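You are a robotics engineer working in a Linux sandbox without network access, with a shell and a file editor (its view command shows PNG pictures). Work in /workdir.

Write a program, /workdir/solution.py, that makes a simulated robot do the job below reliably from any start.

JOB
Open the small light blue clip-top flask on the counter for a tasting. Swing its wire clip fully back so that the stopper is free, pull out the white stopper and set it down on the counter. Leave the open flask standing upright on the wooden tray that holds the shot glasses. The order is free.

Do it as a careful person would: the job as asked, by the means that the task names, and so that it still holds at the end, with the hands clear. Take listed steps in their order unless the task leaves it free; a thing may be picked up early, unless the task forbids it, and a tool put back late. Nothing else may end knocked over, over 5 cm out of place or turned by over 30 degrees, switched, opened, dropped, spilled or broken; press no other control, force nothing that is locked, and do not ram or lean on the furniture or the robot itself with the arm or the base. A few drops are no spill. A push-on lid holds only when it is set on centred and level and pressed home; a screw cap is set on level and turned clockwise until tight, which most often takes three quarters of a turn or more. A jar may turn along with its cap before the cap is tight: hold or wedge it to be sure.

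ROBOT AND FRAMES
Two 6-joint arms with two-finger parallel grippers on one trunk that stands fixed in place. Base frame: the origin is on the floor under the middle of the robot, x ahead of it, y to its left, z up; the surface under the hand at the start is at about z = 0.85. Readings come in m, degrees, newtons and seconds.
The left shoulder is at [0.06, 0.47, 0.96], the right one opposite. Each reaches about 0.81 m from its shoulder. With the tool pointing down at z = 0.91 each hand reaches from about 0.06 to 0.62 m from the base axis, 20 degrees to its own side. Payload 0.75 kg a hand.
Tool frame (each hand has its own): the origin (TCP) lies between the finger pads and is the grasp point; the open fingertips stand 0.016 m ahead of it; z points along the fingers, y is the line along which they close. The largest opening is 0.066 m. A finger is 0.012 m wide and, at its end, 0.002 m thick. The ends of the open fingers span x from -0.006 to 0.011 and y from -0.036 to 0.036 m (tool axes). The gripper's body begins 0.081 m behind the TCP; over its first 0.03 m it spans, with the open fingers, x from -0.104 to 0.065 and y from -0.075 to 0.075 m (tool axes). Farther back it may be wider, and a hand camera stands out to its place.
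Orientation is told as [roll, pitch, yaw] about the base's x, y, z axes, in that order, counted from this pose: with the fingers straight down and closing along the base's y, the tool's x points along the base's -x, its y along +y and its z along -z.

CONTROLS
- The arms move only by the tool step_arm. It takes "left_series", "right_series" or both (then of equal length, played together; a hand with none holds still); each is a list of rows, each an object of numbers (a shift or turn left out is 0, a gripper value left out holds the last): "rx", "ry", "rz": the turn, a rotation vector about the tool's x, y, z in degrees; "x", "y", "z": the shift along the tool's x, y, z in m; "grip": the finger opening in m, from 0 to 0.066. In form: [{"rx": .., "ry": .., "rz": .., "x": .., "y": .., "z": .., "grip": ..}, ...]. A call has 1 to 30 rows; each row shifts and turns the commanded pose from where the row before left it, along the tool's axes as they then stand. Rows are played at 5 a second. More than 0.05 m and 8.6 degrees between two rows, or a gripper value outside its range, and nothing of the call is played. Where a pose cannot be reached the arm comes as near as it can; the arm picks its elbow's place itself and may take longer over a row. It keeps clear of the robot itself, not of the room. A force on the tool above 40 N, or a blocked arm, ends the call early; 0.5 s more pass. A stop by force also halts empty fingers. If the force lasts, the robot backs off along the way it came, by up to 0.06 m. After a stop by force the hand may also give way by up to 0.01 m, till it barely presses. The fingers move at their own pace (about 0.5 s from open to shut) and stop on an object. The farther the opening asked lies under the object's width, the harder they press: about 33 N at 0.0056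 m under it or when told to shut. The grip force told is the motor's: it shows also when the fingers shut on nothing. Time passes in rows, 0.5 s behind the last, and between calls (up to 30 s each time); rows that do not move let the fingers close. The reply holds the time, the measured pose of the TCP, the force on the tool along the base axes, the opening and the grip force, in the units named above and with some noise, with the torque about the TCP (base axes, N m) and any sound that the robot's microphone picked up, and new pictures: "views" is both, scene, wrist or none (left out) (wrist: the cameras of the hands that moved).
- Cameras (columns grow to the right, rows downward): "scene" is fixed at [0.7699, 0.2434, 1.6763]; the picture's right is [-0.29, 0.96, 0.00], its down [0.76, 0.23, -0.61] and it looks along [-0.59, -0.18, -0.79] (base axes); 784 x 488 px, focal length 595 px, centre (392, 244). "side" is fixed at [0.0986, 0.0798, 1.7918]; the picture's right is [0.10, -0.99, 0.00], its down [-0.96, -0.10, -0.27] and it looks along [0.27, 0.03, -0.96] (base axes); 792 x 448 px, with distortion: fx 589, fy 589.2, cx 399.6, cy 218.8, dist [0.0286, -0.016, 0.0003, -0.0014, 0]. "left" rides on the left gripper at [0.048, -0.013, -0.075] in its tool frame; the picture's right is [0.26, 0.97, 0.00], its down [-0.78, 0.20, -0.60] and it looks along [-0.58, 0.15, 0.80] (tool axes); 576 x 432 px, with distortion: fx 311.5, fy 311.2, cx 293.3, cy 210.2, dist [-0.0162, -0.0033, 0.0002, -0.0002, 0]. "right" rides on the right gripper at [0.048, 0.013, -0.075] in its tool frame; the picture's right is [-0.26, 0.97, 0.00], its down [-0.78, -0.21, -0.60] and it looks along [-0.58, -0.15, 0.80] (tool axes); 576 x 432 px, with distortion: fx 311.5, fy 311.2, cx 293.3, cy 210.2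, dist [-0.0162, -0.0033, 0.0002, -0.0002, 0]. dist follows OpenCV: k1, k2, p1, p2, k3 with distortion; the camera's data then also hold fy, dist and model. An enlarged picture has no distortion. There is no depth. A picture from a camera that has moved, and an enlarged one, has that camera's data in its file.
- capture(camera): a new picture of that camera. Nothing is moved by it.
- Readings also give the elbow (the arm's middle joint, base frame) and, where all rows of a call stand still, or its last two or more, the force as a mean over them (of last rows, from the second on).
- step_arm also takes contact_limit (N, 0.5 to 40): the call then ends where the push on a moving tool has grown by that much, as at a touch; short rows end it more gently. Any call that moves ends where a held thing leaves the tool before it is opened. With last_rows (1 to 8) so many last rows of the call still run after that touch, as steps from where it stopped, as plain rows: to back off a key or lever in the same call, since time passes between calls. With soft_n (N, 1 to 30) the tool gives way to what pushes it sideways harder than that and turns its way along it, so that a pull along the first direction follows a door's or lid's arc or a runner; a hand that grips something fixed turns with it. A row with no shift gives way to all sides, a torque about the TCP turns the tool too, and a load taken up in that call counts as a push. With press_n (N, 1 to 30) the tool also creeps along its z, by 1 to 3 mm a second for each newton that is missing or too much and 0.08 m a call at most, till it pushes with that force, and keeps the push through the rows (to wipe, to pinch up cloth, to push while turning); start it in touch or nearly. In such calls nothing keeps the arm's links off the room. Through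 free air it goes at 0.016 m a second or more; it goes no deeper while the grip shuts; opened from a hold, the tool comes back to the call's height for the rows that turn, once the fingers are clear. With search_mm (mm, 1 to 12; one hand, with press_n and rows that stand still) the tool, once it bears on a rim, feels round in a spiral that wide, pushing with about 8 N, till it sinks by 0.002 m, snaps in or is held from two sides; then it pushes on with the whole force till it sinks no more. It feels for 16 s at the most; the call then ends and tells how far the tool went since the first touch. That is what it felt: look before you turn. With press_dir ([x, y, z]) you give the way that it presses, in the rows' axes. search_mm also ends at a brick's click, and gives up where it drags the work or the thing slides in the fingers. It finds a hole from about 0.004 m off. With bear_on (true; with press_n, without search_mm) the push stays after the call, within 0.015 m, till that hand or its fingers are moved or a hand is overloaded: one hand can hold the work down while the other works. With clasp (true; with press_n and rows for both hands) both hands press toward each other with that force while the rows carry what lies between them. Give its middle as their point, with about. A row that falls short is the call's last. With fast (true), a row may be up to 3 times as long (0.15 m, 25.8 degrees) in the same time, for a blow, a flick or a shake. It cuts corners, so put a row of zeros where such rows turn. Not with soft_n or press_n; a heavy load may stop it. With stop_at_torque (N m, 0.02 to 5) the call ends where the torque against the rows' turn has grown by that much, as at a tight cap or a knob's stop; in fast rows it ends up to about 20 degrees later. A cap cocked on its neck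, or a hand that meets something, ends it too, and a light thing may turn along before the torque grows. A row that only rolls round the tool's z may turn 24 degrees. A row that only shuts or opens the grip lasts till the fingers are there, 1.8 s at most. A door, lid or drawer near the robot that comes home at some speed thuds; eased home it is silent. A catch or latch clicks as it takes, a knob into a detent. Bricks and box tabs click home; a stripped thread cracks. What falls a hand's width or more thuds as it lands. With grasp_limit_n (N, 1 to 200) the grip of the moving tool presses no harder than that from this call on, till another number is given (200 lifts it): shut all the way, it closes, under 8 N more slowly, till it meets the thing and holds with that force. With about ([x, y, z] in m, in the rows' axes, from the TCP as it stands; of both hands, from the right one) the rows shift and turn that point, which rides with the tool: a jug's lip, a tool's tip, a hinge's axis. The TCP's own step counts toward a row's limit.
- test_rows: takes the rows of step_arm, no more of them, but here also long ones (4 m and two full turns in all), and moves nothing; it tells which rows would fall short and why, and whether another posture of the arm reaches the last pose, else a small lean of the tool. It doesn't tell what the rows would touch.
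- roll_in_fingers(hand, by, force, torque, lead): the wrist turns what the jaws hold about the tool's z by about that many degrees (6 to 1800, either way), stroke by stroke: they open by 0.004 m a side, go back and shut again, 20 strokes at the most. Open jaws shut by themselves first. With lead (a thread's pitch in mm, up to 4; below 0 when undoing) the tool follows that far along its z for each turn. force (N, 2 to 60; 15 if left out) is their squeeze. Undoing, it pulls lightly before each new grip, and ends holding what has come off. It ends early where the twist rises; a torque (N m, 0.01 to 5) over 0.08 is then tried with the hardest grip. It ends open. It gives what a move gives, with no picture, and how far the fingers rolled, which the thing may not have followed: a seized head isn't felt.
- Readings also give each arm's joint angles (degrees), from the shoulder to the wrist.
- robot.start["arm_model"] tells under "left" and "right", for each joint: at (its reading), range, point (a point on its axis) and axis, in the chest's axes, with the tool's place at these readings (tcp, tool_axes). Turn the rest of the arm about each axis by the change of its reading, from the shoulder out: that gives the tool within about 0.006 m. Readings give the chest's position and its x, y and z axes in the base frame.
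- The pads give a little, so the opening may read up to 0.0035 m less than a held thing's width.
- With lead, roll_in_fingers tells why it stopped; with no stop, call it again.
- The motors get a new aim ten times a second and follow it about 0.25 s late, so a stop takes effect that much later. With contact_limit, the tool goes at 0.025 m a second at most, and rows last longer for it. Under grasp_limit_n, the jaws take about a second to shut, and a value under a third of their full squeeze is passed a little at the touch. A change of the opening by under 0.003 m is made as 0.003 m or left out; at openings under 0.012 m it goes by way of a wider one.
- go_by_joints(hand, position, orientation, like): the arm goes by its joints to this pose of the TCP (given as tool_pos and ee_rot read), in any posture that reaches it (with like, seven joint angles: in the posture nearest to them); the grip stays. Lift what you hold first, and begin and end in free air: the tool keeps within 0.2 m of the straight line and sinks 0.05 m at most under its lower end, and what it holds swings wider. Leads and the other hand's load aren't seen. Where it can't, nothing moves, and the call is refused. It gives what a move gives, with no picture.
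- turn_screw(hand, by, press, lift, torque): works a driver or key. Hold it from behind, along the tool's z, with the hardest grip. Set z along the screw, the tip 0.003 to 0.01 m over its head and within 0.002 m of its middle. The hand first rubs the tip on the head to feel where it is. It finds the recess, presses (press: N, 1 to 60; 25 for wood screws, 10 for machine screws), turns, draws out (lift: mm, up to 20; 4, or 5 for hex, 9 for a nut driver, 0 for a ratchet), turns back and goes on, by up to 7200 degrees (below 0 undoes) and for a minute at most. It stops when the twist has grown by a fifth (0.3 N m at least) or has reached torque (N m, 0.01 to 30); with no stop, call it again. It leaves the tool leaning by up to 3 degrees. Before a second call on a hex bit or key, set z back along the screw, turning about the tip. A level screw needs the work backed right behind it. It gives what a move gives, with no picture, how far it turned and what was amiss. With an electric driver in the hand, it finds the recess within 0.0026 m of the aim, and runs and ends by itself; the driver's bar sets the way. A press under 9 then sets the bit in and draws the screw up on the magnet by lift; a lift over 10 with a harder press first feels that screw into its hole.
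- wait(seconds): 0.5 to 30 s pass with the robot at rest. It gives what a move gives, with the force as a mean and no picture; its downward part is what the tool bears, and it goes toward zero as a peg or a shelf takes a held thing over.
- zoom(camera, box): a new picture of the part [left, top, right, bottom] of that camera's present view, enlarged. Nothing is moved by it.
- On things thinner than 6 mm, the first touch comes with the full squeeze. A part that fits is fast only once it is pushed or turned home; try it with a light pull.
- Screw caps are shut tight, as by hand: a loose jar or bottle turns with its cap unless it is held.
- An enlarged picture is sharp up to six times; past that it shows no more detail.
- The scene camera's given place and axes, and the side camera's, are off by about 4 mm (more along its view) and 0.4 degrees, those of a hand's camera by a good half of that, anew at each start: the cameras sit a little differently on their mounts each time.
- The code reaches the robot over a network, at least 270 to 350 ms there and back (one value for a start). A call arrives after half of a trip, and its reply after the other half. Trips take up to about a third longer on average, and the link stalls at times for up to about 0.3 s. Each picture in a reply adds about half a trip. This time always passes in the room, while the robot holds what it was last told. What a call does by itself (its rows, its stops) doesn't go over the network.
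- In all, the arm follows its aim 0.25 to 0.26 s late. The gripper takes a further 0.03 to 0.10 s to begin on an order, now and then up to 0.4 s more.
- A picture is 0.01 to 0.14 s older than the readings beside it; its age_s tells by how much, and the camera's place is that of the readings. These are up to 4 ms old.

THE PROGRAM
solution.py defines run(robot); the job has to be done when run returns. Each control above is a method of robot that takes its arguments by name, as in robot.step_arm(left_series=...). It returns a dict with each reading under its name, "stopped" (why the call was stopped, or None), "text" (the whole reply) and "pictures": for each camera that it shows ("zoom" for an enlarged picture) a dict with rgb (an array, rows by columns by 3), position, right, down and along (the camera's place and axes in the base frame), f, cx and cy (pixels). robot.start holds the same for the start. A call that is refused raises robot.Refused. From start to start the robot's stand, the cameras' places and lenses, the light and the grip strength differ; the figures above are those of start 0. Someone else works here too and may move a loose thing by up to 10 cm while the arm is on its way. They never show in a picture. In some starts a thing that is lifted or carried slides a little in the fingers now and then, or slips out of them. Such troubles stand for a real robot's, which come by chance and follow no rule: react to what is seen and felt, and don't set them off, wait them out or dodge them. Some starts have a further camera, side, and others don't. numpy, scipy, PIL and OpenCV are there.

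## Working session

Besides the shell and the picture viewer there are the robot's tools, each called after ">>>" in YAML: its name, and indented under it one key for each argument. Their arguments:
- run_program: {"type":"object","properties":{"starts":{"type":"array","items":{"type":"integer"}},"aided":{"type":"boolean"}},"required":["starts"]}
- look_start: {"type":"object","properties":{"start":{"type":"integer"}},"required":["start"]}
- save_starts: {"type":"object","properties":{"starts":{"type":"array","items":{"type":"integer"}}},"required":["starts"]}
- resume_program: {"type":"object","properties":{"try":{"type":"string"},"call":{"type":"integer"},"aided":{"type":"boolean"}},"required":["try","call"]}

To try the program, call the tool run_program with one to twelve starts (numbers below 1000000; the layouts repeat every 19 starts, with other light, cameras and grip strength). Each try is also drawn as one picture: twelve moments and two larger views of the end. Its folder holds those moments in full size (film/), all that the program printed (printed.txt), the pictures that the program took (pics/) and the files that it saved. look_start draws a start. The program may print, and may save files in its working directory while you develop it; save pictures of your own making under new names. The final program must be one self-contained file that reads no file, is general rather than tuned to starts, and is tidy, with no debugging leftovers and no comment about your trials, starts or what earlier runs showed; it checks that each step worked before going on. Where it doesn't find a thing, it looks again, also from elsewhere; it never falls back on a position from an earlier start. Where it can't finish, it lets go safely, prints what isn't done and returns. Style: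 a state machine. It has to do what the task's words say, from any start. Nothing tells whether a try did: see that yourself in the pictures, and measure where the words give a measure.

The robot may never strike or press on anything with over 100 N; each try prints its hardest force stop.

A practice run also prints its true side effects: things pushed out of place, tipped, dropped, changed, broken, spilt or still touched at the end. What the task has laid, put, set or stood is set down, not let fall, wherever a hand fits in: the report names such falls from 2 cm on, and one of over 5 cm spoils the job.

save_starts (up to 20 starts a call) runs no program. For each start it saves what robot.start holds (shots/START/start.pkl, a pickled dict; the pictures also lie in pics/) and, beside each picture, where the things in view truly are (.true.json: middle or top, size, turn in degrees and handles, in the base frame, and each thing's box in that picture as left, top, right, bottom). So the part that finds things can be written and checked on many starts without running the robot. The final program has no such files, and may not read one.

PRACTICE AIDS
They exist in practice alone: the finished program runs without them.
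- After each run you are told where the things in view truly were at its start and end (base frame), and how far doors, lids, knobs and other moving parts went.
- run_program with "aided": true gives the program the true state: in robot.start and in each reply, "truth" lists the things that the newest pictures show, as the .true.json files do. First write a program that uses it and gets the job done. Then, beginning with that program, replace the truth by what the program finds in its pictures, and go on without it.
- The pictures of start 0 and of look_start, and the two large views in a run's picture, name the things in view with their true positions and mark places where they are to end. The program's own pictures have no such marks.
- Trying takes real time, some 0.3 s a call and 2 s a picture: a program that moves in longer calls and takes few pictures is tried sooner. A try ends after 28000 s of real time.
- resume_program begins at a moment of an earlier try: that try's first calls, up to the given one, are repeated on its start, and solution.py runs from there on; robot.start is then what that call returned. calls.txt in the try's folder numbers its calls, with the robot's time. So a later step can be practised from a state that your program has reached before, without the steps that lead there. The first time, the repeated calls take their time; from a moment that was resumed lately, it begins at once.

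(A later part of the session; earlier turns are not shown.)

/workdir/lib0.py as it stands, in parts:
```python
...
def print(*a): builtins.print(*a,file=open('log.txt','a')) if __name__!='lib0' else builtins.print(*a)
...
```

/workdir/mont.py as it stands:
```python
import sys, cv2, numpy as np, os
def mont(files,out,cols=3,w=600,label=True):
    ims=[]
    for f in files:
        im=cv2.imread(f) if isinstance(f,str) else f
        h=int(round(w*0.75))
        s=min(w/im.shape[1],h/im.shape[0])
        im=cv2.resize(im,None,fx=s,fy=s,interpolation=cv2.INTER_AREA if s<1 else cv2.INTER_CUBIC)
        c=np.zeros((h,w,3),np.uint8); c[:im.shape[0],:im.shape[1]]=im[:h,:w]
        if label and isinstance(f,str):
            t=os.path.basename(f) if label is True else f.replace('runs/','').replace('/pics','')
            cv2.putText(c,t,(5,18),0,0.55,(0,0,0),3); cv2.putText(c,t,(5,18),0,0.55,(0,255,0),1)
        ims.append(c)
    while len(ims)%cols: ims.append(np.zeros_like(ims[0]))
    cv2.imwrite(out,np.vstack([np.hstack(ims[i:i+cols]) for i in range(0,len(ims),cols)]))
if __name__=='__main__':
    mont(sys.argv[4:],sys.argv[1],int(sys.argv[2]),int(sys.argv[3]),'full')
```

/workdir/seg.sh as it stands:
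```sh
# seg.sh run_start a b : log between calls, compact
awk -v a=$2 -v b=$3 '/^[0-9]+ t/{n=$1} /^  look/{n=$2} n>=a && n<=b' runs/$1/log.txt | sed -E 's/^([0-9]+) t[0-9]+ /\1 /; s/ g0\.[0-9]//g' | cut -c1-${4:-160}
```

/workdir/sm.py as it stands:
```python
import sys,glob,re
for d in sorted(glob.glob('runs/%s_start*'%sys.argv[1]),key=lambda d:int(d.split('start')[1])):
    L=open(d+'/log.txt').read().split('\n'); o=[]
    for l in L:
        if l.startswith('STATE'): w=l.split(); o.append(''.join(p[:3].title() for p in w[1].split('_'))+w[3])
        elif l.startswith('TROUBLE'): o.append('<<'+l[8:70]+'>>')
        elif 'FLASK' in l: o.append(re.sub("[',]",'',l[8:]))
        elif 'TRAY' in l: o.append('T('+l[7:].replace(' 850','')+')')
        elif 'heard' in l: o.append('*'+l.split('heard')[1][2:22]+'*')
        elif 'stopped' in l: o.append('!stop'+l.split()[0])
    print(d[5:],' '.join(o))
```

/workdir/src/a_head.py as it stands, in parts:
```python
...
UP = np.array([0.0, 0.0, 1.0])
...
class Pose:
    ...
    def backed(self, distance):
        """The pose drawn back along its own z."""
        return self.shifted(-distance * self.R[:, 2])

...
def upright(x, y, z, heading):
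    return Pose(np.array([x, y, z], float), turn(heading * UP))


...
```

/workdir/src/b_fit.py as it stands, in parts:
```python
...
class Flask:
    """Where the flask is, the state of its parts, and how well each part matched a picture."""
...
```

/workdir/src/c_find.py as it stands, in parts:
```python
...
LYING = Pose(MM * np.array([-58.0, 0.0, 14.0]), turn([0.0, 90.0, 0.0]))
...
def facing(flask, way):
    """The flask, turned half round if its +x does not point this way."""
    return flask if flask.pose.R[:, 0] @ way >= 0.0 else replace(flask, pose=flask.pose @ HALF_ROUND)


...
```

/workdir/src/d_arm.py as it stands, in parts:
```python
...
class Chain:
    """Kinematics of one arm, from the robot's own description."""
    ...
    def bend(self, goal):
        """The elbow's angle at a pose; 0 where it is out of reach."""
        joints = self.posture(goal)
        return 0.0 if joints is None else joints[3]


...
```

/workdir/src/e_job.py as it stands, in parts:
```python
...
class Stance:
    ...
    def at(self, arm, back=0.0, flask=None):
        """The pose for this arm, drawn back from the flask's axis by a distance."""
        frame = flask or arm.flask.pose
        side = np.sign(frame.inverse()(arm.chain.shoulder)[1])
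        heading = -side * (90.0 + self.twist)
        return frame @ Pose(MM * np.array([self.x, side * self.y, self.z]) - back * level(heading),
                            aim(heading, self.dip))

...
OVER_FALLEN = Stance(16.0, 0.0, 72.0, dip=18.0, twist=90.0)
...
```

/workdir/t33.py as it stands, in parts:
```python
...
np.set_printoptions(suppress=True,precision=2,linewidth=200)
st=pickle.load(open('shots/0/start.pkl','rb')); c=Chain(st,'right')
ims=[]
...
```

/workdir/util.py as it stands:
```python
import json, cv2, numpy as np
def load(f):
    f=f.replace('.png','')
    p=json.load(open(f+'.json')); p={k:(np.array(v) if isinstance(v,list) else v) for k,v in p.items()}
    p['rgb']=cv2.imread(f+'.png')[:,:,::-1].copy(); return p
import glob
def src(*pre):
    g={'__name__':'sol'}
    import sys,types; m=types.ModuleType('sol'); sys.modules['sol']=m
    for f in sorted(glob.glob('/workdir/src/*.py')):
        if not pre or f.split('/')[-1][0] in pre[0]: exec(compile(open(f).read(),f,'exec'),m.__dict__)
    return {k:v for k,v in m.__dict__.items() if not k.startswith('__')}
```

>>> run_program:
  starts: [6,9,13,18,11,3]
  aided: true

```text
start 6: the program ran to its end; ended at 376 s after 234 calls; force stops 0; side effects: flask blue tipped; flask blue was dropped, not set down; picture: runs/034_start6/film.png
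truly, at the start (base frame, m): wire clip middle [0.39, -0.06, 0.988], turned to 0.0 degrees (shut 0.0, open 85.0); blue clip top flask middle [0.386, -0.06, 0.92], turned -90.0 degrees; wooden tray middle [0.43, 0.2, 0.881], turned -90.0 degrees; bottle stopper middle [0.39, -0.06, 0.991], turned -90.0 degrees; kitchen scale tare button middle [0.504, -0.805, 0.869], slid to -0.0 (shut 0.0, open 0.002); shot glass middle [0.39, 0.31, 0.889], turned -90.0 degrees; ceramic tasting cup middle [0.53, -0.6, 0.879], turned -90.0 degrees; kitchen scale middle [0.59, -0.75, 0.859], turned -90.0 degrees; funnel middle [0.53, -0.96, 0.912], turned -60.0 degrees; shot glass middle [0.49, 0.31, 0.889], turned -90.0 degrees; certificate card middle [0.55, -0.5, 0.85], its own corners [[0.508, -0.439, 0.85], [0.516, -0.566, 0.85], [0.592, -0.561, 0.85], [0.583, -0.434, 0.85]], 100% lying open; screw cap middle [0.53, -1.1, 1.01], turned -90.0 degrees; second top base unit drawer middle [0.429, -0.955, 0.735], slid to 0.0 (shut 0.0, open 0.475)
truly, at the end (base frame, m): wire clip middle [0.574, -0.015, 0.861], turned to 26.1 degrees (shut 0.0, open 85.0); blue clip top flask middle [0.51, 0.0, 0.864], turned 78.0 degrees; wooden tray middle [0.43, 0.2, 0.881], turned -90.0 degrees; shot glass middle [0.39, 0.31, 0.889], turned -90.0 degrees; shot glass middle [0.49, 0.31, 0.889], turned -90.0 degrees; certificate card middle [0.53, -0.36, 0.85], its own corners [[0.499, -0.293, 0.85], [0.485, -0.419, 0.85], [0.561, -0.427, 0.85], [0.574, -0.301, 0.85]], 100% lying open; top base unit drawer middle [0.429, -0.405, 0.735], slid to 0.0 (shut 0.0, open 0.475); certificate card middle [0.55, -0.5, 0.85], its own corners [[0.508, -0.439, 0.85], [0.516, -0.566, 0.85], [0.592, -0.561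, 0.85], [0.583, -0.434, 0.85]], 100% lying open; bottle stopper middle [0.58, -0.013, 0.871], turned 78.0 degrees
truly, parts that move: wire clip turns from 0 (shut) to 85 (open) degrees: 0 at the start, 0 to 85 on the way, 26.1 at the end; kitchen scale tare button slides from 0 (shut) to 2 (open) mm: -0 at the start, -0 to -0 on the way, -0 at the end; second top base unit drawer slides from 0 (shut) to 475 (open) mm: 0 at the start, 0 to 0 on the way, 0 at the end; top base unit drawer slides from 0 (shut) to 475 (open) mm: 0 at the start, 0 to 0 on the way, 0 at the end
Not finished (the left camera does not find the flask where it was): the stopper is not out; the stopper is not set down on the counter; the open flask is not left standing on the tray

start 9: the program ran to its end; ended at 608 s after 420 calls; force stops 0; side effects: none; picture: runs/034_start9/film.png
truly, at the start (base frame, m): wire clip middle [0.49, -0.01, 0.988], turned to 0.0 degrees (shut 0.0, open 85.0); blue clip top flask middle [0.486, -0.01, 0.92], turned -90.0 degrees; wooden tray middle [0.53, 0.25, 0.881], turned -90.0 degrees; bottle stopper middle [0.49, -0.01, 0.991], turned -90.0 degrees; shot glass middle [0.49, 0.36, 0.889], turned -90.0 degrees
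truly, at the end (base frame, m): wire clip middle [0.488, 0.207, 0.975], turned to 84.8 degrees (shut 0.0, open 85.0); blue clip top flask middle [0.505, 0.218, 0.929], turned -57.0 degrees; wooden tray middle [0.53, 0.25, 0.881], turned -90.0 degrees; shot glass middle [0.49, 0.36, 0.889], turned -90.0 degrees; bottle stopper middle [0.418, -0.046, 0.858], turned -69.0 degrees; shot glass middle [0.59, 0.36, 0.889], turned -90.0 degrees; certificate card middle [0.63, -0.31, 0.85], its own corners [[0.599, -0.243, 0.85], [0.586, -0.369, 0.85], [0.661, -0.377, 0.85], [0.674, -0.251, 0.85]], 100% lying open
truly, parts that move: wire clip turns from 0 (shut) to 85 (open) degrees: 0 at the start, 0 to 85 on the way, 84.8 at the end; top base unit drawer slides from 0 (shut) to 475 (open) mm: 0 at the start, 0 to 0 on the way, 0 at the end

start 13: the program ran to its end; ended at 737 s after 483 calls; force stops 0; side effects: none; picture: runs/034_start13/film.png
truly, at the start (base frame, m): wire clip middle [0.44, -0.06, 0.988], turned to 0.0 degrees (shut 0.0, open 85.0); blue clip top flask middle [0.436, -0.06, 0.92], turned -90.0 degrees; wooden tray middle [0.48, 0.2, 0.881], turned -90.0 degrees; bottle stopper middle [0.44, -0.06, 0.991], turned -90.0 degrees; kitchen scale tare button middle [0.554, -0.805, 0.869], slid to -0.0 (shut 0.0, open 0.002); shot glass middle [0.44, 0.31, 0.889], turned -90.0 degrees; ceramic tasting cup middle [0.58, -0.6, 0.879], turned -90.0 degrees; kitchen scale middle [0.64, -0.75, 0.859], turned -90.0 degrees; funnel middle [0.58, -0.96, 0.912], turned -60.0 degrees; shot glass middle [0.54, 0.31, 0.889], turned -90.0 degrees; certificate card middle [0.6, -0.5, 0.85], its own corners [[0.558, -0.439, 0.85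], [0.566, -0.566, 0.85], [0.642, -0.561, 0.85], [0.633, -0.434, 0.85]], 100% lying open
truly, at the end (base frame, m): wire clip middle [0.463, 0.151, 0.978], turned to 76.2 degrees (shut 0.0, open 85.0); blue clip top flask middle [0.478, 0.164, 0.929], turned -48.0 degrees; wooden tray middle [0.48, 0.2, 0.881], turned -90.0 degrees; shot glass middle [0.44, 0.31, 0.889], turned -90.0 degrees; bottle stopper middle [0.405, -0.112, 0.858], turned -71.0 degrees; shot glass middle [0.54, 0.31, 0.889], turned -90.0 degrees; certificate card middle [0.58, -0.36, 0.85], its own corners [[0.549, -0.293, 0.85], [0.535, -0.419, 0.85], [0.611, -0.427, 0.85], [0.624, -0.301, 0.85]], 100% lying open
truly, parts that move: wire clip turns from 0 (shut) to 85 (open) degrees: 0 at the start, 0 to 85 on the way, 76.2 at the end; kitchen scale tare button slides from 0 (shut) to 2 (open) mm: -0 at the start, -0 to -0 on the way, -0 at the end; base unit door turns from 0 (shut) to 108 (open) degrees: 0 at the start, 0 to 0 on the way, 0 at the end

start 18: the program ran to its end; ended at 303 s after 203 calls; force stops 0; side effects: flask blue/cap tipped; picture: runs/034_start18/film.png
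truly, at the start (base frame, m): wire clip middle [0.44, -0.06, 0.988], turned to 0.0 degrees (shut 0.0, open 85.0); blue clip top flask middle [0.436, -0.06, 0.92], turned -90.0 degrees; wooden tray middle [0.48, 0.2, 0.881], turned -90.0 degrees; bottle stopper middle [0.44, -0.06, 0.991], turned -90.0 degrees; shot glass middle [0.44, 0.31, 0.889], turned -90.0 degrees; shot glass middle [0.54, 0.31, 0.889], turned -90.0 degrees
truly, at the end (base frame, m): 
truly, parts that move: wire clip turns from 0 (shut) to 85 (open) degrees: 0 at the start, 0 to 85 on the way, 85 at the end; top base unit drawer slides from 0 (shut) to 475 (open) mm: 0 at the start, 0 to 0 on the way, 0 at the end
The left hand could not be drawn back: the left arm does not reach [0.4  0.1  1.07]
Not finished (the left arm does not reach [0.4  0.1  1.07]): the stopper is not set down on the counter; the open flask is not left standing on the tray

start 11: the program ran to its end; ended at 782 s after 505 calls; force stops 8, the hardest at 44 N; side effects: flask blue/cap tipped; picture: runs/034_start11/film.png
truly, at the start (base frame, m): wire clip middle [0.44, -0.06, 0.988], turned to 0.0 degrees (shut 0.0, open 85.0); blue clip top flask middle [0.436, -0.06, 0.92], turned -90.0 degrees; wooden tray middle [0.48, 0.2, 0.881], turned -90.0 degrees; bottle stopper middle [0.44, -0.06, 0.991], turned -90.0 degrees; shot glass middle [0.44, 0.31, 0.889], turned -90.0 degrees; shot glass middle [0.54, 0.31, 0.889], turned -90.0 degrees; certificate card middle [0.58, -0.36, 0.85], its own corners [[0.549, -0.293, 0.85], [0.535, -0.419, 0.85], [0.611, -0.427, 0.85], [0.624, -0.301, 0.85]], 100% lying open
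truly, at the end (base frame, m): wire clip middle [0.444, 0.152, 0.975], turned to 84.0 degrees (shut 0.0, open 85.0); blue clip top flask middle [0.462, 0.163, 0.929], turned -57.0 degrees; wooden tray middle [0.48, 0.2, 0.881], turned -90.0 degrees; shot glass middle [0.44, 0.31, 0.889], turned -90.0 degrees; bottle stopper middle [0.298, -0.367, 0.86], turned 99.0 degrees; shot glass middle [0.54, 0.31, 0.889], turned -90.0 degrees; certificate card middle [0.58, -0.36, 0.85], its own corners [[0.549, -0.293, 0.85], [0.535, -0.419, 0.85], [0.611, -0.427, 0.85], [0.624, -0.301, 0.85]], 100% lying open
truly, parts that move: wire clip turns from 0 (shut) to 85 (open) degrees: 0 at the start, 0 to 85 on the way, 84 at the end; top base unit drawer slides from 0 (shut) to 475 (open) mm: 0 at the start, 0 to 0 on the way, 0 at the end
Not finished (stopped in row 23 (left hand): the force on the tool passed its limit at 44 N (the readings are from after the stop); the commanded pose is now the measured one): the stopper is not set down on the counter

start 3: the program ran to its end; ended at 583 s after 390 calls; force stops 0; side effects: flask blue/cap tipped; picture: runs/034_start3/film.png
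truly, at the start (base frame, m): wire clip middle [0.39, -0.06, 0.988], turned to 0.0 degrees (shut 0.0, open 85.0); blue clip top flask middle [0.386, -0.06, 0.92], turned -90.0 degrees; wooden tray middle [0.43, 0.2, 0.881], turned -90.0 degrees; bottle stopper middle [0.39, -0.06, 0.991], turned -90.0 degrees; shot glass middle [0.39, 0.31, 0.889], turned -90.0 degrees; shot glass middle [0.49, 0.31, 0.889], turned -90.0 degrees; certificate card middle [0.53, -0.36, 0.85], its own corners [[0.499, -0.293, 0.85], [0.485, -0.419, 0.85], [0.561, -0.427, 0.85], [0.574, -0.301, 0.85]], 100% lying open
truly, at the end (base frame, m): wire clip middle [0.393, 0.149, 0.975], turned to 83.7 degrees (shut 0.0, open 85.0); blue clip top flask middle [0.411, 0.159, 0.929], turned -60.0 degrees; wooden tray middle [0.43, 0.2, 0.881], turned -90.0 degrees; shot glass middle [0.39, 0.31, 0.889], turned -90.0 degrees; shot glass middle [0.49, 0.31, 0.889], turned -90.0 degrees; bottle stopper middle [0.422, -0.066, 0.86], turned -83.0 degrees; certificate card middle [0.53, -0.36, 0.85], its own corners [[0.499, -0.293, 0.85], [0.485, -0.419, 0.85], [0.561, -0.427, 0.85], [0.574, -0.301, 0.85]], 100% lying open; certificate card middle [0.55, -0.5, 0.85], its own corners [[0.508, -0.439, 0.85], [0.516, -0.566, 0.85], [0.592, -0.561, 0.85], [0.583, -0.434, 0.85]], 100% lying open
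truly, parts that move: wire clip turns from 0 (shut) to 85 (open) degrees: 0 at the start, 0 to 85 on the way, 83.7 at the end
Not finished (the left camera does not find the stopper): the stopper is not set down on the counter
```

```bash
cd /workdir; python3 sm.py 034 | cut -c1-1500; grep -H "MISHAP\|NO SIDE" runs/034*/log.txt
```

```text
034_start3 Sur0 (390 -63 850 -174 t0 52 56 33) T(434 194 0 0.21) App4 (390 -63 850 -174 t0 52 56 33) HolNec13 Pre23 RelCat28 HolBod59 SwiCli78 SwiCli101 Car120 T(434 194 0 0.20) SteFla143 PulSto158 *pop* LaySto180 *thud* <<lay_stopper made to drop>> Rec183 Sur195 (381 101 850 -165 t0 50 4 40) T(434 194 0 0.21) App199 (381 101 850 -165 t0 51 4 40) HolBod208 Car228 T(472 188 -3 0.19) T(434 192 0 0.19) T(472 188 -3 0.19) LeaFla253 FetSto261 <<fetch_stopper the left camera does not find the stopper>> Rec267 FetSto274 <<fetch_stopper the left camera does not find the stopper>> Rec280 FetSto287 <<fetch_stopper the left camera does not find the stopper>> Rec293 FetSto300 <<fetch_stopper the left camera does not find the stopper>> Rec306 FetSto313 <<fetch_stopper the left camera does not find the stopper>> Rec319 FetSto326 <<fetch_stopper the left camera does not find the stopper>> Rec332 FetSto339 <<fetch_stopper the left camera does not find the stopper>> Rec345 FetSto352 <<fetch_stopper the left camera does not find the stopper>> Rec358 FetSto365 <<fetch_stopper the left camera does not find the stopper>> Rec371 FetSto378 <<fetch_stopper the left camera does not find the stopper>>
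034_start6 Sur0 (390 -57 850 -177 t0 48 77 44) T(430 198 0 0.33) App6 (390 -58 850 -177 t0 47 76 44) HolNec17 Pre27 RelCat33 HolBod60 SwiCli75 Car100 *thud* <<carry stopped in row 6 (left hand): the held thing left the to>> Rec105 Sur115 (444 16 864 -98 t89 75 59 5) T(430 198 0 0.33) StaUp121 <<stand_up the left camera does not find the flask where it was>> Rec124 Sur128 (444 16 864 -98 t89 75 59 5) T(430 198 0 0.33) StaUp134 <<stand_up the left camera does not find the flask where it was>> Rec137 Sur141 (444 16 864 -98 t89 75 59 5) T(430 198 0 0.33) StaUp147 <<stand_up the left camera does not find the flask where it was>> Rec150 Sur154 (444 16 864 -98 t89 75 59 5) T(430 198 0 0.33) StaUp160 <<stand_up the left camera does not find the flask where it was>> Rec163 Sur167 (444 16 864 -98 t89 75 59 5) T(430 198 0 0.33) StaUp173 <<stand_up the left camera does not find the flask where it was>> Rec176 Sur180 (444 16 864 -98 t89 75 59 5) T(430 198 0 0.32) StaUp186 <<stand_up the left camera does not find the flask where it was>> Rec189 Sur193 (444 16 864 -98 t89 75 59 5) T(430 198 0 0.33) StaUp199 <<stand_up the left camera does not find the flask where it was>> Rec202 Sur206 (444 16 864 -98 t89 75 59 5) T(430 198 0 0.33) StaUp212 <<stand_up the left camera does not find the flask where it was>> Rec215 Sur219 (444 16 864 -98 t89 75 59 5) T(430 198 0 0.33) StaUp225 <<stand_up the left camera does not find the flask where it was>> Rec228
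034_start9 Sur0 (486 -7 850 179 t0 48 49 21) T(530 254 0 0.16) App4 (486 -7 850 179 t0 48 49 21) HolNec13 Pre23 RelCat62 HolBod95 SwiCli110 Car131 *thud* <<carry made to drop>> Rec141 Sur148 (464 62 880 -87 t92 77 45 8) T(530 254 0 0.16) StaUp152 Rec175 Sur197 (359 -41 850 -162 t0 33 63 28) T(530 254 0 0.16) App201 (359 -41 850 -162 t0 32 63 28) HolBod210 Car220 T(530 252 0 0.14) SteFla240 Pre255 SwiCli295 Car315 T(530 252 0 0.14) SteFla336 PulSto351 *pop* LaySto373 Car392 T(530 254 0 0.13) LeaFla412
034_start11 Sur0 (439 -61 850 180 t0 30 87 38) T(490 202 0 0.39) App6 (439 -60 850 -180 t0 30 88 38) HolNec17 Pre29 RelCat35 HolBod71 SwiCli86 Car110 T(490 202 0 0.33) SteFla135 PulSto151 *pop* LaySto173 *thud* <<lay_stopper made to drop>> Rec176 Sur188 (435 110 850 -163 t0 59 31 50) T(490 202 0 0.38) App194 (435 110 850 -163 t0 59 30 50) HolBod205 Car221 T(490 202 0 0.33) LeaFla244 FetSto252 !stop284 <<fetch_stopper stopped in row 2 (right hand): the held thing le>> Rec284 FetSto291 <<fetch_stopper the fingers missed the stopper>> Rec323 FetSto330 !stop345 <<fetch_stopper stopped in row 23 (left hand): the force on the >> Rec345 FetSto352 !stop367 <<fetch_stopper stopped in row 23 (left hand): the force on the >> Rec367 FetSto374 !stop389 <<fetch_stopper stopped in row 23 (left hand): the force on the >> Rec389 FetSto396 !stop411 <<fetch_stopper stopped in row 23 (left hand): the force on the >> Rec411 FetSto418 !stop433 <<fetch_stopper stopped in row 23 (left hand): the force on the >> Rec433 FetSto440 !stop455 <<fetch_stopper stopped in row 23 (left hand): the force on the >> Rec455 FetSto462 !stop477 <<fetch_stopper stopped in row 23 (left hand): the force on the >> Rec477 FetSto484 !stop499 <<fetch_stopper stopped in row 23 (left hand): the force on the >>
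034_start13 Sur0 (436 -62 850 -176 t0 47 54 26) T(486 198 0 0.42) App5 (436 -62 850 178 t0 50 53 25) HolNec15 Pre25 RelCat31 HolNec61 Pre77 RelCat83 HolBod112 SwiCli128 Car150 *thud* <<carry made to drop>> Rec161 Sur168 (423 127 865 -25 t92 81 55 4) T(484 198 0 0.41) StaUp174 *thud* <<stand_up stopped in row 8 (left hand): the held thing left the>> Rec203 Sur210 (434 128 863 -24 t92 81 54 5) T(486 198 0 0.42) StaUp216 Rec247 Sur270 (195 82 852 153 t80 77 52 17) T(506 198 0 0.41) StaUp276 Rec301 Sur320 (402 -63 850 174 t0 33 61 24) T(486 198 0 0.41) App325 (402 -63 850 174 t0 34 63 24) HolBod335 Pre345 SwiCli351 Car370 T(508 198 0 0.39) T(510 198 0 0.38) SteFla396 PulSto413 *pop* LaySto432 Car453 T(510 196 -3 0.38) LeaFla475
034_start18 Sur0 (440 -68 850 -175 t0 57 42 34) T(484 192 0 0.21) App4 (440 -68 850 -177 t0 56 42 35) HolNec13 Pre24 RelCat29 HolBod57 SwiCli73 Car99 T(484 192 0 0.20) SteFla122 PulSto137 *pop* LaySto162 *thud* <<lay_stopper made to drop>> Rec165 Sur177 (328 103 856 -14 t85 61 0 9) T(484 192 0 0.20) StaUp181 <<stand_up the left camera does not find the flask where it was>> Rec184 <<recover the left arm does not reach [0.4  0.1  1.07]>> Rec186 <<recover the left arm does not reach [0.4  0.1  1.07]>> Rec188 <<recover the left arm does not reach [0.4  0.1  1.07]>> Rec190 <<recover the left arm does not reach [0.4  0.1  1.07]>> Rec192 <<recover the left arm does not reach [0.4  0.1  1.07]>> Rec194 <<recover the left arm does not reach [0.4  0.1  1.07]>> Rec196 <<recover the left arm does not reach [0.4  0.1  1.07]>> Rec198 <<recover the left arm does not reach [0.4  0.1  1.07]>> Rec200 <<recover the left arm does not reach [0.4  0.1  1.07]>>
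runs/034_start11/log.txt:MISHAP ('lay_stopper', 'right', 1, 0.55)
runs/034_start13/log.txt:MISHAP ('carry', 'left', 2, 0.95)
runs/034_start18/log.txt:NO SIDE
runs/034_start18/log.txt:MISHAP ('lay_stopper', 'right', 1, 0.25)
runs/034_start3/log.txt:NO SIDE
runs/034_start3/log.txt:MISHAP ('lay_stopper', 'right', 1, 0.8)
runs/034_start9/log.txt:NO SIDE
runs/034_start9/log.txt:MISHAP ('carry', 'left', 2, 0.6)
```

```bash
cd /workdir && sh seg.sh 034_start6 121 128; echo; sh seg.sh 034_start18 181 186; echo; sh seg.sh 034_start13 174 320 130 | awk 'NR%1==0' | grep -vE "^(19[0-9]|25[0-9]|30[3-9]|31[0-2]) "; python3 mont.py tmp/m.png 3 520 runs/034_start6/look124.png $(ls runs/034_start6/pics/*left.png | tail -1) $(ls runs/034_start18/pics/*zoom*.png | tail -2 | head -1) $(ls runs/034_start3/pics/*left.png | tail -1) $(ls runs/034_start3/pics/*scene.png | tail -1) $(ls runs/034_start11/pics/*scene.png | tail -1)
```

```text
122 GO left 517 30 1014 j 51 32 0 64 -31 47 58 
  look 124 l d [0.0 0.0 0.0] r [0.0 0.0 0.0] m 75 59 5 clip 85 tool [151.8 -2.3 70.3] h-180
TROUBLE stand_up the left camera does not find the flask where it was
STATE recover call 124
125 L3 [518 29 1014] F[6 -7 3] w66.0 R3 [302 -270 1109] F[-1 2 -3] w66.0 | f[510 0 864] y78 t87 c26.1 s[580 -13 871] 
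126 GO right 302 -270 1109 j 22 -27 0 116 31 67 -54 
127 L7 [463 58 1066] F[15 -18 4] w66.0 | f[510 0 864] y78 t87 c26.1 s[580 -13 871] 
128 GO left 303 269 1108 j 22 -27 0 116 31 66 -54 
STATE survey call 128

182 GO left 388 102 1017 j 44 36 0 45 10 107 42 
  look 184 l d [0.0 0.0 0.0] r [0.0 0.0 0.0] m 61 0 9 clip 85 tool [156.3 -0.8 71.9] h179
TROUBLE stand_up the left camera does not find the flask where it was
STATE recover call 184
185 L4 [389 102 1016] F[-6 6 -7] w65.7 R4 [302 -270 1110] F[-1 1 -4] w65.4    
186 GO right 302 -270 1109 j 22 -27 0 116 31 67 -54 
TROUBLE recover the left arm does not reach [0.4  0.1  1.07]
STATE recover call 186

175 GO left 496 106 1019 j 43 32 0 54 -9 76 27 
  look 177 l d [12.0 -2.3 -10.9] r [-0.9 -2.4 -0.6] m 70 33 21 clip 85 tool [171.5 1.3 64.0] h180
178 L9 [506 105 906] F[3 -4 8] w66.0 | f[487 106 876] y-106 t91 c49.5 s[556 86 871] 
  look 180 l d [-2.5 1.9 15.4] r [-0.9 -1.3 2.0] m 62 38 26 clip 85 tool [44.8 -0.9 77.5] h179
181 L4 [501 106 879] F[4 -3 6] w66.0 | f[487 106 876] y-106 t91 c49.5 s[556 86 871] 
182 L2 [501 106 877] F[-16 17 -1] w66.0 | f[487 106 876] y-106 t91 c49.5 s[556 86 871] 
  look 184 l d [4.1 -6.3 -4.0] r [-0.2 -0.7 -1.1] m 65 27 2 clip 85 tool [21.3 -4.5 66.4] h-180
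185 L2 [504 101 876] F[-16 14 5] w65.8 | f[487 106 876] y-106 t91 c49.5 s[556 86 871] 
186 L2 [504 101 876] F[-16 14 4] w66.0 | f[487 106 876] y-106 t91 c49.5 s[556 86 871] 
187 L2 [505 101 876] F[-14 11 5] w66.0 | f[487 106 876] y-106 t91 c49.5 s[556 86 871] 
  look 189 l d [-2.6 2.2 2.8] r [-0.2 -0.4 -0.2] m 63 34 2 clip 85 tool [18.0 1.5 75.3] h180
  look 194 l d [-1.2 0.4 1.5] r [-0.2 -0.4 0.1] m 63 35 3 clip 85 tool [16.9 1.2 76.3] h-180
  look 197 l d [0.5 -0.3 -0.5] r [-0.1 -0.2 -0.0] m 64 34 2 clip 85 tool [17.9 1.0 73.9] h-180
200 L2 [502 101 876] F[9 -8 -6] w66.0 | f[487 106 876] y-106 t91 c49.5 s[556 86 871] 
201 L2 [502 102 877] F[10 -12 0] w42.3 g8.5 | f[486 102 876] y-108 t91 c49.4 s[554 80 872] 
202 L2 [502 102 877] F[11 -10 -0] w42.1 g32.4 | f[486 102 876] y-108 t91 c49.4 s[554 80 872] 
203 L10 [500 103 974] F[6 -6 3] w0.0 g26.2 | f[497 103 876] y-109 t90 c48.6 s[564 80 873] stopped in row 8 (left hand): the held t
TROUBLE stand_up stopped in row 8 (left hand): the held thing left the tool; the commanded pose is now the measured one
STATE recover call 203
204 L4 [500 103 974] F[-2 2 -7] w0.0 g25.7 R4 [302 -270 1110] F[-3 -0 -0] w66.0 | f[497 103 876] y-109 t90 c48.6 s[564 80 873] 
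205 GO right 302 -270 1109 j 22 -28 0 116 32 66 -54 
206 L2 [500 103 975] F[-2 2 -7] w0.0 g25.5 | f[497 103 876] y-109 t90 c48.6 s[564 80 873] 
207 L2 [500 104 975] F[2 -1 -0] w8.0 | f[497 103 876] y-109 t90 c48.6 s[564 80 873] 
208 L2 [500 103 975] F[5 -2 1] w66.0 | f[497 103 876] y-109 t90 c48.6 s[564 80 873] 
209 L8 [464 124 1078] F[-0 2 -11] w66.0 | f[497 103 876] y-109 t90 c48.6 s[564 80 873] 
210 GO left 302 269 1108 j 22 -27 0 115 31 67 -54 
STATE survey call 210
211 GO left 302 269 1108 j 22 -27 0 115 31 67 -54 
212 GO right 302 -270 1109 j 22 -28 0 116 32 66 -54 
  FLASK ('434 128 863', -24, 't92', '81 54 5')
  TRAY 486 198 850 0 0.42
STATE stand_up call 216
217 GO left 505 104 1012 j 42 33 0 52 -8 76 24 
  look 219 l d [12.2 -3.5 -8.5] r [-1.1 -2.9 -0.8] m 70 32 21 clip 85 tool [164.2 1.0 65.6] h-180
220 L8 [513 102 902] F[4 -4 7] w66.0 | f[497 103 876] y-109 t90 c48.6 s[564 80 873] 
  look 222 l d [-3.3 2.5 15.9] r [-0.4 -1.0 2.1] m 63 35 25 clip 85 tool [39.5 -1.2 76.3] h179
223 L4 [510 102 876] F[5 -4 9] w66.0 | f[497 103 876] y-109 t90 c48.6 s[564 80 873] 
224 L2 [510 102 876] F[6 -5 -8] w66.0 | f[497 103 876] y-109 t90 c48.6 s[564 80 873] 
225 L2 [510 102 876] F[3 -3 -9] w66.0 | f[497 103 876] y-109 t90 c48.6 s[564 80 873] 
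  look 227 l d [3.6 -6.1 -3.7] r [-0.3 -1.1 -1.1] m 66 30 2 clip 85 tool [18.9 -3.3 67.1] h180
228 L2 [514 99 876] F[-18 17 0] w66.0 | f[497 103 876] y-109 t90 c48.6 s[564 80 873] 
229 L2 [514 98 876] F[6 -3 8] w65.8 | f[497 103 876] y-109 t90 c48.6 s[564 80 873] 
230 L2 [514 98 876] F[9 -8 11] w65.8 | f[497 103 876] y-109 t90 c48.6 s[564 80 873] 
  look 232 l d [-3.8 2.3 2.6] r [-0.3 -0.7 -0.0] m 66 33 7 clip 85 tool [16.3 0.4 77.3] h180
233 L2 [513 98 876] F[18 -16 -3] w66.0 | f[497 103 876] y-109 t90 c48.6 s[564 80 873] 
234 L2 [512 98 876] F[15 -12 -3] w66.0 | f[497 103 876] y-109 t90 c48.6 s[564 80 873] 
  look 236 l d [-0.1 0.1 0.6] r [-0.3 -0.6 -0.0] m 66 30 9 clip 85 tool [16.8 0.4 75.2] h180
237 L2 [512 98 876] F[19 -17 -2] w66.0 | f[497 103 876] y-109 t90 c48.6 s[564 80 873] 
  look 239 l d [-0.5 0.3 0.8] r [-0.2 -0.5 0.1] m 65 33 10 clip 85 tool [16.5 0.7 75.7] h180
240 L2 [512 98 876] F[10 -11 14] w66.0 | f[497 103 876] y-109 t90 c48.6 s[564 80 873] 
241 L2 [513 98 876] F[-5 4 10] w66.0 | f[497 103 876] y-109 t90 c48.6 s[564 80 873] 
242 L2 [512 98 876] F[-0 1 -8] w66.0 | f[497 103 876] y-109 t90 c48.6 s[564 80 873] 
243 L2 [513 98 878] F[7 -7 -0] w42.1 g9.7 | f[495 100 876] y-112 t90 c48.6 s[562 74 872] 
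244 L2 [514 98 878] F[9 -7 -0] w41.4 g32.1 | f[496 100 876] y-112 t90 c48.6 s[562 74 873] 
245 L10 [512 97 1004] F[-17 17 -11] w41.4 g32.1 | f[494 99 1002] y-111 t91 c48.6 s[561 73 998] 
  SPOT 282 60 850 wish 410 -50 960
246 L16 [280 62 999] F[8 -19 -1] w41.4 g32.3 | f[261 63 996] y-112 t91 c48.6 s[328 36 992] 
247 L7 [280 61 908] F[1 -4 6] w41.4 g32.1 | f[260 62 905] y-112 t91 c48.6 s[327 36 901] 
STATE recover call 247
248 L4 [280 61 908] F[-1 3 -4] w41.4 g32.7 R4 [302 -269 1110] F[4 5 2] w66.0 | f[260 62 905] y-111 t91 c48.6 s[327 36 901] 
249 GO right 302 -270 1109 j 22 -28 0 116 32 66 -54 
260 L2 [279 61 876] F[1 -4 5] w41.4 g31.9 | f[259 62 873] y-111 t91 c48.5 s[325 36 869] 
261 L2 [279 61 872] F[2 -5 5] w41.4 g32.1 | f[258 62 869] y-111 t91 c48.5 s[325 36 864] 
262 L2 [279 61 870] F[-0 -2 7] w41.4 g32.0 | f[259 62 867] y-111 t91 c48.5 s[325 36 863] 
263 L2 [279 60 869] F[-1 -1 10] w41.4 g31.2 | f[259 61 867] y-111 t91 c48.5 s[326 35 862] 
264 L2 [280 59 869] F[-1 -3 11] w41.4 g31.8 | f[259 60 867] y-111 t91 c48.5 s[326 34 862] 
265 L2 [281 58 868] F[1 -4 12] w40.9 g29.8 | f[260 59 867] y-110 t91 c48.5 s[327 35 862] 
266 L6 [281 58 868] F[-0 1 -3] w40.7 g29.1 | f[259 59 867] y-109 t91 c48.5 s[327 35 862] 
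267 L2 [280 57 868] F[0 -3 -2] w48.8 | f[259 59 867] y-109 t90 c48.5 s[327 36 863] 
268 L2 [279 56 869] F[-0 -2 -3] w65.3 | f[259 59 867] y-109 t90 c48.5 s[327 36 863] 
269 L15 [247 84 1069] F[1 0 -10] w65.8 | f[259 59 867] y-109 t90 c48.5 s[327 36 863] 
270 GO left 301 269 1110 j 22 -27 0 115 31 67 -54 
STATE survey call 270
271 GO left 301 269 1110 j 22 -27 0 115 31 67 -54 
272 GO right 302 -270 1109 j 22 -28 0 116 32 66 -54 
  FLASK ('195 82 852', 153, 't80', '77 52 17')
  TRAY 506 198 850 0 0.41
STATE stand_up call 276
277 GO left 240 72 1017 j 62 18 0 74 7 92 43 
  look 279 l d [-1.4 1.9 -12.1] r [3.1 6.6 -0.7] m 80 51 13 clip 85 tool [156.9 -0.6 55.3] h178
280 L8 [259 62 918] F[-10 17 -2] w65.8 | f[259 59 867] y-109 t90 c48.5 s[327 36 863] 
  look 282 l d [1.8 -1.1 -0.4] r [1.4 1.7 0.3] m 82 27 8 clip 85 tool [54.6 -0.4 69.0] h179
283 L5 [261 59 880] F[1 -4 6] w65.8 | f[259 59 867] y-109 t90 c48.5 s[327 36 863] 
284 L2 [261 61 880] F[11 -20 -3] w65.8 | f[259 59 867] y-109 t90 c48.5 s[327 36 863] 
  look 286 l d [-0.9 0.2 1.5] r [0.2 0.4 -0.1] m 84 20 2 clip 85 tool [14.7 0.5 71.6] h179
287 L2 [261 62 877] F[3 -5 7] w65.8 | f[259 59 867] y-109 t90 c48.5 s[327 36 863] 
288 L2 [261 62 875] F[3 -4 6] w65.8 | f[259 59 867] y-109 t90 c48.5 s[327 36 863] 
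289 L2 [261 62 872] F[2 -2 6] w65.8 | f[259 59 867] y-109 t90 c48.5 s[327 36 863] 
290 L2 [261 61 870] F[2 -5 6] w65.8 | f[259 59 867] y-109 t90 c48.5 s[327 36 863] 
291 L2 [261 62 868] F[3 -4 9] w65.8 | f[259 59 867] y-109 t90 c48.5 s[327 36 863] 
292 L2 [261 61 868] F[10 -15 18] w66.0 g1.0 | f[259 59 867] y-109 t90 c48.5 s[327 36 863] 
293 L2 [261 61 873] F[-0 0 -10] w65.8 | f[259 59 867] y-109 t90 c48.5 s[327 36 863] 
294 L2 [263 61 875] F[9 -15 -0] w49.9 g7.5 | f[259 58 867] y-109 t90 c48.5 s[327 35 864] 
295 L2 [262 61 875] F[-0 -0 -3] w49.7 g32.2 | f[259 58 867] y-109 t90 c48.5 s[327 35 864] 
296 L10 [263 63 1002] F[0 2 -11] w49.7 g32.1 | f[260 60 995] y-109 t90 c48.5 s[327 37 991] 
  SPOT 410 -56 850 wish 410 -50 960
297 GO left 403 -52 1027 j 74 43 0 58 -76 71 96 
298 L6 [401 -55 952] F[2 -6 4] w49.2 g31.1 | f[401 -62 951] y-84 t2 c48.5 s[407 -61 1022] 
301 L2 [402 -55 950] F[1 -2 4] w49.2 g31.2 | f[401 -62 948] y-84 t1 c48.5 s[403 -62 1020] 
STATE recover call 301
302 L4 [401 -55 948] F[-3 12 -3] w49.2 g30.9 R4 [302 -270 1109] F[8 6 7] w66.0 | f[401 -62 947] y-84 t1 c48.5 s[403 -61 1019] 
313 L2 [402 -54 922] F[-3 8 7] w49.2 g31.3 | f[401 -61 920] y-84 t0 c48.5 s[405 -60 991] 
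314 L2 [402 -54 922] F[-4 9 8] w49.2 g31.1 | f[402 -61 920] y-84 t0 c48.5 s[405 -61 991] 
315 L2 [402 -54 921] F[-4 12 10] w49.2 g30.7 | f[402 -61 920] y-84 t0 c48.5 s[405 -61 991] 
316 L6 [402 -55 921] F[3 -12 -2] w49.2 g30.9 | f[402 -62 920] y-84 t0 c48.6 s[405 -61 991] 
317 L2 [402 -54 921] F[-2 11 0] w57.3 | f[402 -62 920] y-84 t0 c48.6 s[405 -61 991] 
318 L2 [402 -54 921] F[-2 5 0] w66.0 | f[402 -62 920] y-84 t0 c48.6 s[405 -61 991] 
319 L14 [335 -36 1069] F[1 2 -10] w66.0 | f[402 -62 920] y-84 t0 c48.6 s[405 -61 991] 
320 GO left 301 269 1110 j 22 -27 0 115 31 67 -54 
STATE survey call 320
```

View /workdir/tmp/m.png

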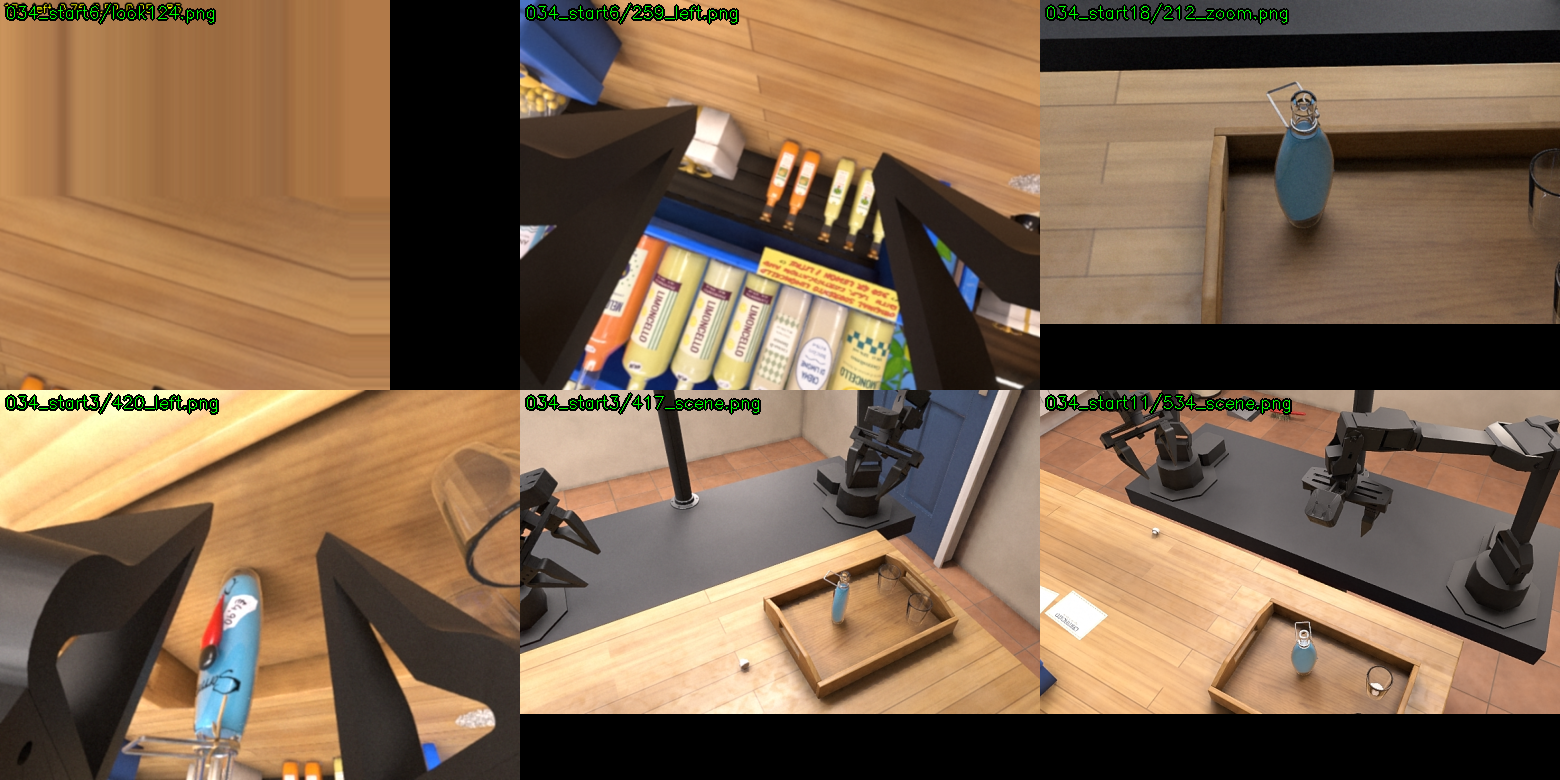

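```bash
cd /workdir && sh seg.sh 034_start13 396 414 130; sh seg.sh 034_start13 453 483 130; cat > t38.py <<'E'
from util import *; globals().update(src()); import pickle,types
st=pickle.load(open('shots/0/start.pkl','rb'))
arms=[types.SimpleNamespace(chain=Chain(st,s)) for s in ('left','right')]
print(arms[0].chain.limits)
for p in ((.41,-.05),(.37,-.12),(.51,0),(.56,-.08),(.6,.02),(.53,.2)):
    print(p,end=' ')
    for h in range(-180,180,45):
        f=facing(Flask(upright(*p,.85,h)@LYING),UP).pose
        print('%d:'%h+','.join('%.0f'%max(min(a.chain.bend(replace(OVER_FALLEN,dip=d).at(a,flask=f).backed(b)) for b in (.1,)) for a in arms) for d in (18,0,-18,-33)),end='  ')
    print()
E
python3 t38.py
```

```text
397 L5 [451 112 962] F[3 -1 -6] w25.5 g29.8 | f[447 106 929] y-66 t2 c81.2 s[451 105 1001] 
398 L2 [451 112 963] F[6 -2 -4] w33.6 | f[447 106 929] y-65 t2 c80.4 s[451 105 1001] 
399 L2 [451 113 962] F[3 -1 -5] w65.5 | f[444 108 929] y-61 t0 c79.7 s[447 109 1000] 
  look 401 l d [-0.7 1.3 -4.2] r [0.2 0.8 6.3] m 80 46 41 clip 85 tool [-1.9 -5.4 98.8] h93
402 L3 [443 124 958] F[15 -9 -4] w65.5 | f[444 108 929] y-61 t0 c79.7 s[447 109 1000] 
  look 404 l d [0.4 0.4 0.1] r [0.1 -0.2 2.2] m 78 48 49 clip 80 tool [0.3 -18.3 94.9] h96
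405 L2 [449 117 958] F[-12 9 1] w65.5 | f[444 108 929] y-61 t0 c79.7 s[447 109 1000] 
406 L2 [448 115 958] F[4 -2 6] w65.5 | f[444 108 929] y-61 t0 c79.7 s[447 109 1000] 
407 L2 [447 115 957] F[7 -5 2] w65.5 | f[444 108 929] y-61 t0 c79.7 s[447 109 1000] 
  look 409 l d [0.2 -0.5 -0.2] r [0.2 0.1 0.1] m 79 45 50 clip 80 tool [1.4 -9.0 94.6] h95
410 L2 [446 115 957] F[6 -3 2] w26.0 g8.1 | f[443 107 929] y-61 t1 c79.7 s[445 108 1001] 
411 L2 [447 115 957] F[1 -1 1] w25.8 g32.4 | f[444 107 929] y-61 t1 c79.7 s[445 108 1001] 
412 L2 [447 115 957] F[3 -0 8] w25.8 g31.6 | f[444 107 929] y-60 t1 c79.7 s[446 109 1001] 
413 L2 [447 115 957] F[2 -3 9] w25.8 g31.9 | f[444 107 929] y-61 t1 c79.7 s[445 109 1001] 
STATE pull_stopper call 413
  SIGHT 445 109 859
454 GO right 300 -267 1105 j 22 -27 0 116 32 66 -54 
  SIGHT 452 109 859
457 L3 [445 115 964] F[1 2 -12] w25.8 g31.5 | f[442 108 936] y-61 t1 c79.9 s[405 -112 858] 
  look 459 l d [-0.3 -3.1 1.6] r [1.0 -0.8 -0.1] m 77 17 14 clip 80 tool [0.8 -11.1 92.9] h95
460 L2 [445 117 967] F[1 -2 -10] w25.8 g32.0 | f[442 109 939] y-61 t1 c79.9 s[405 -112 858] 
461 L7 [481 172 971] F[16 -11 -6] w25.3 g30.6 | f[478 165 935] y-54 t4 c77.0 s[405 -112 858] 
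  TRAY 510 196 850 -3 0.38
464 L2 [482 172 972] F[1 -1 4] w25.3 g30.5 | f[480 165 936] y-54 t4 c77.0 s[405 -112 858] 
  look 466 l d [-1.1 2.7 -10.1] r [-1.0 2.3 -0.2] m 79 10 9 clip 80 tool [-0.4 -7.5 102.8] h96
467 L2 [484 169 977] F[-0 3 -13] w25.3 g30.0 | f[481 162 941] y-54 t3 c77.0 s[405 -112 858] 
468 L2 [483 168 975] F[2 -2 6] w25.3 g30.6 | f[481 161 939] y-54 t3 c77.0 s[405 -112 858] 
469 L2 [482 169 973] F[2 -3 5] w25.1 g30.8 | f[480 161 937] y-54 t3 c77.0 s[405 -112 858] 
470 L2 [482 168 970] F[2 -3 6] w25.1 g29.7 | f[480 161 934] y-54 t3 c77.0 s[405 -112 858] 
471 L2 [483 168 968] F[3 -3 4] w25.1 g30.4 | f[481 161 931] y-54 t3 c77.0 s[405 -112 858] 
472 L2 [483 168 966] F[1 -2 7] w25.1 g30.3 | f[480 161 930] y-54 t3 c77.0 s[405 -112 858] 
473 L2 [483 167 966] F[2 -2 9] w25.1 g30.4 | f[481 160 930] y-54 t4 c77.0 s[405 -112 858] 
  SIGHT 487 163 859
STATE leave_flask call 475
476 L5 [484 168 966] F[4 -1 -5] w25.1 g30.3 | f[482 160 930] y-54 t4 c77.0 s[405 -112 858] 
477 L2 [483 168 966] F[1 2 -6] w33.1 | f[481 162 929] y-52 t2 c76.7 s[405 -112 858] 
478 L2 [482 167 965] F[1 -2 -4] w66.0 | f[478 164 929] y-48 t0 c76.2 s[405 -112 858] 
479 L6 [456 197 969] F[14 -9 -5] w66.0 | f[478 164 929] y-48 t0 c76.2 s[405 -112 858] 
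  look 481 l d [3.3 0.1 1.7] r [-0.8 0.8 -1.3] m 79 9 53 clip 79 tool [8.7 -48.9 105.9] h98
482 L10 [403 250 1071] F[1 -2 -9] w66.0 | f[478 164 929] y-48 t0 c76.2 s[405 -112 858] 
483 GO left 300 269 1104 j 22 -27 0 117 32 66 -55 
END
[[-175. -104.    0.    2. -175. -105. -175.]
 [ 175.   70.    0.  178.  175.  126.  175.]]
(0.41, -0.05) -180:70,44,0,0  -135:85,47,0,0  -90:76,45,28,66  -45:42,39,40,76  0:0,30,65,81  45:0,24,76,100  90:45,28,69,88  135:55,37,43,45  
(0.37, -0.12) -180:94,77,55,24  -135:105,0,0,0  -90:97,78,52,53  -45:75,74,73,70  0:44,71,90,103  45:0,69,98,118  90:39,71,92,107  135:70,74,76,76  
(0.51, 0) -180:0,0,0,0  -135:0,0,0,0  -90:0,0,0,46  -45:0,0,0,69  0:0,0,0,42  45:0,0,0,69  90:0,0,0,46  135:0,0,0,0  
(0.56, -0.08) -180:37,0,0,0  -135:53,0,0,0  -90:0,0,0,0  -45:0,0,0,0  0:0,0,0,60  45:0,0,35,75  90:0,0,0,44  135:0,0,0,0  
(0.6, 0.02) -180:0,0,0,0  -135:0,0,0,0  -90:0,0,0,0  -45:0,0,0,44  0:0,0,0,0  45:0,0,0,18  90:0,0,0,0  135:0,0,0,0  
(0.53, 0.2) -180:81,49,0,0  -135:54,44,21,0  -90:0,36,62,75  -45:0,30,77,99  0:0,31,74,94  45:0,39,53,60  90:66,46,0,0  135:85,49,0,0  
```

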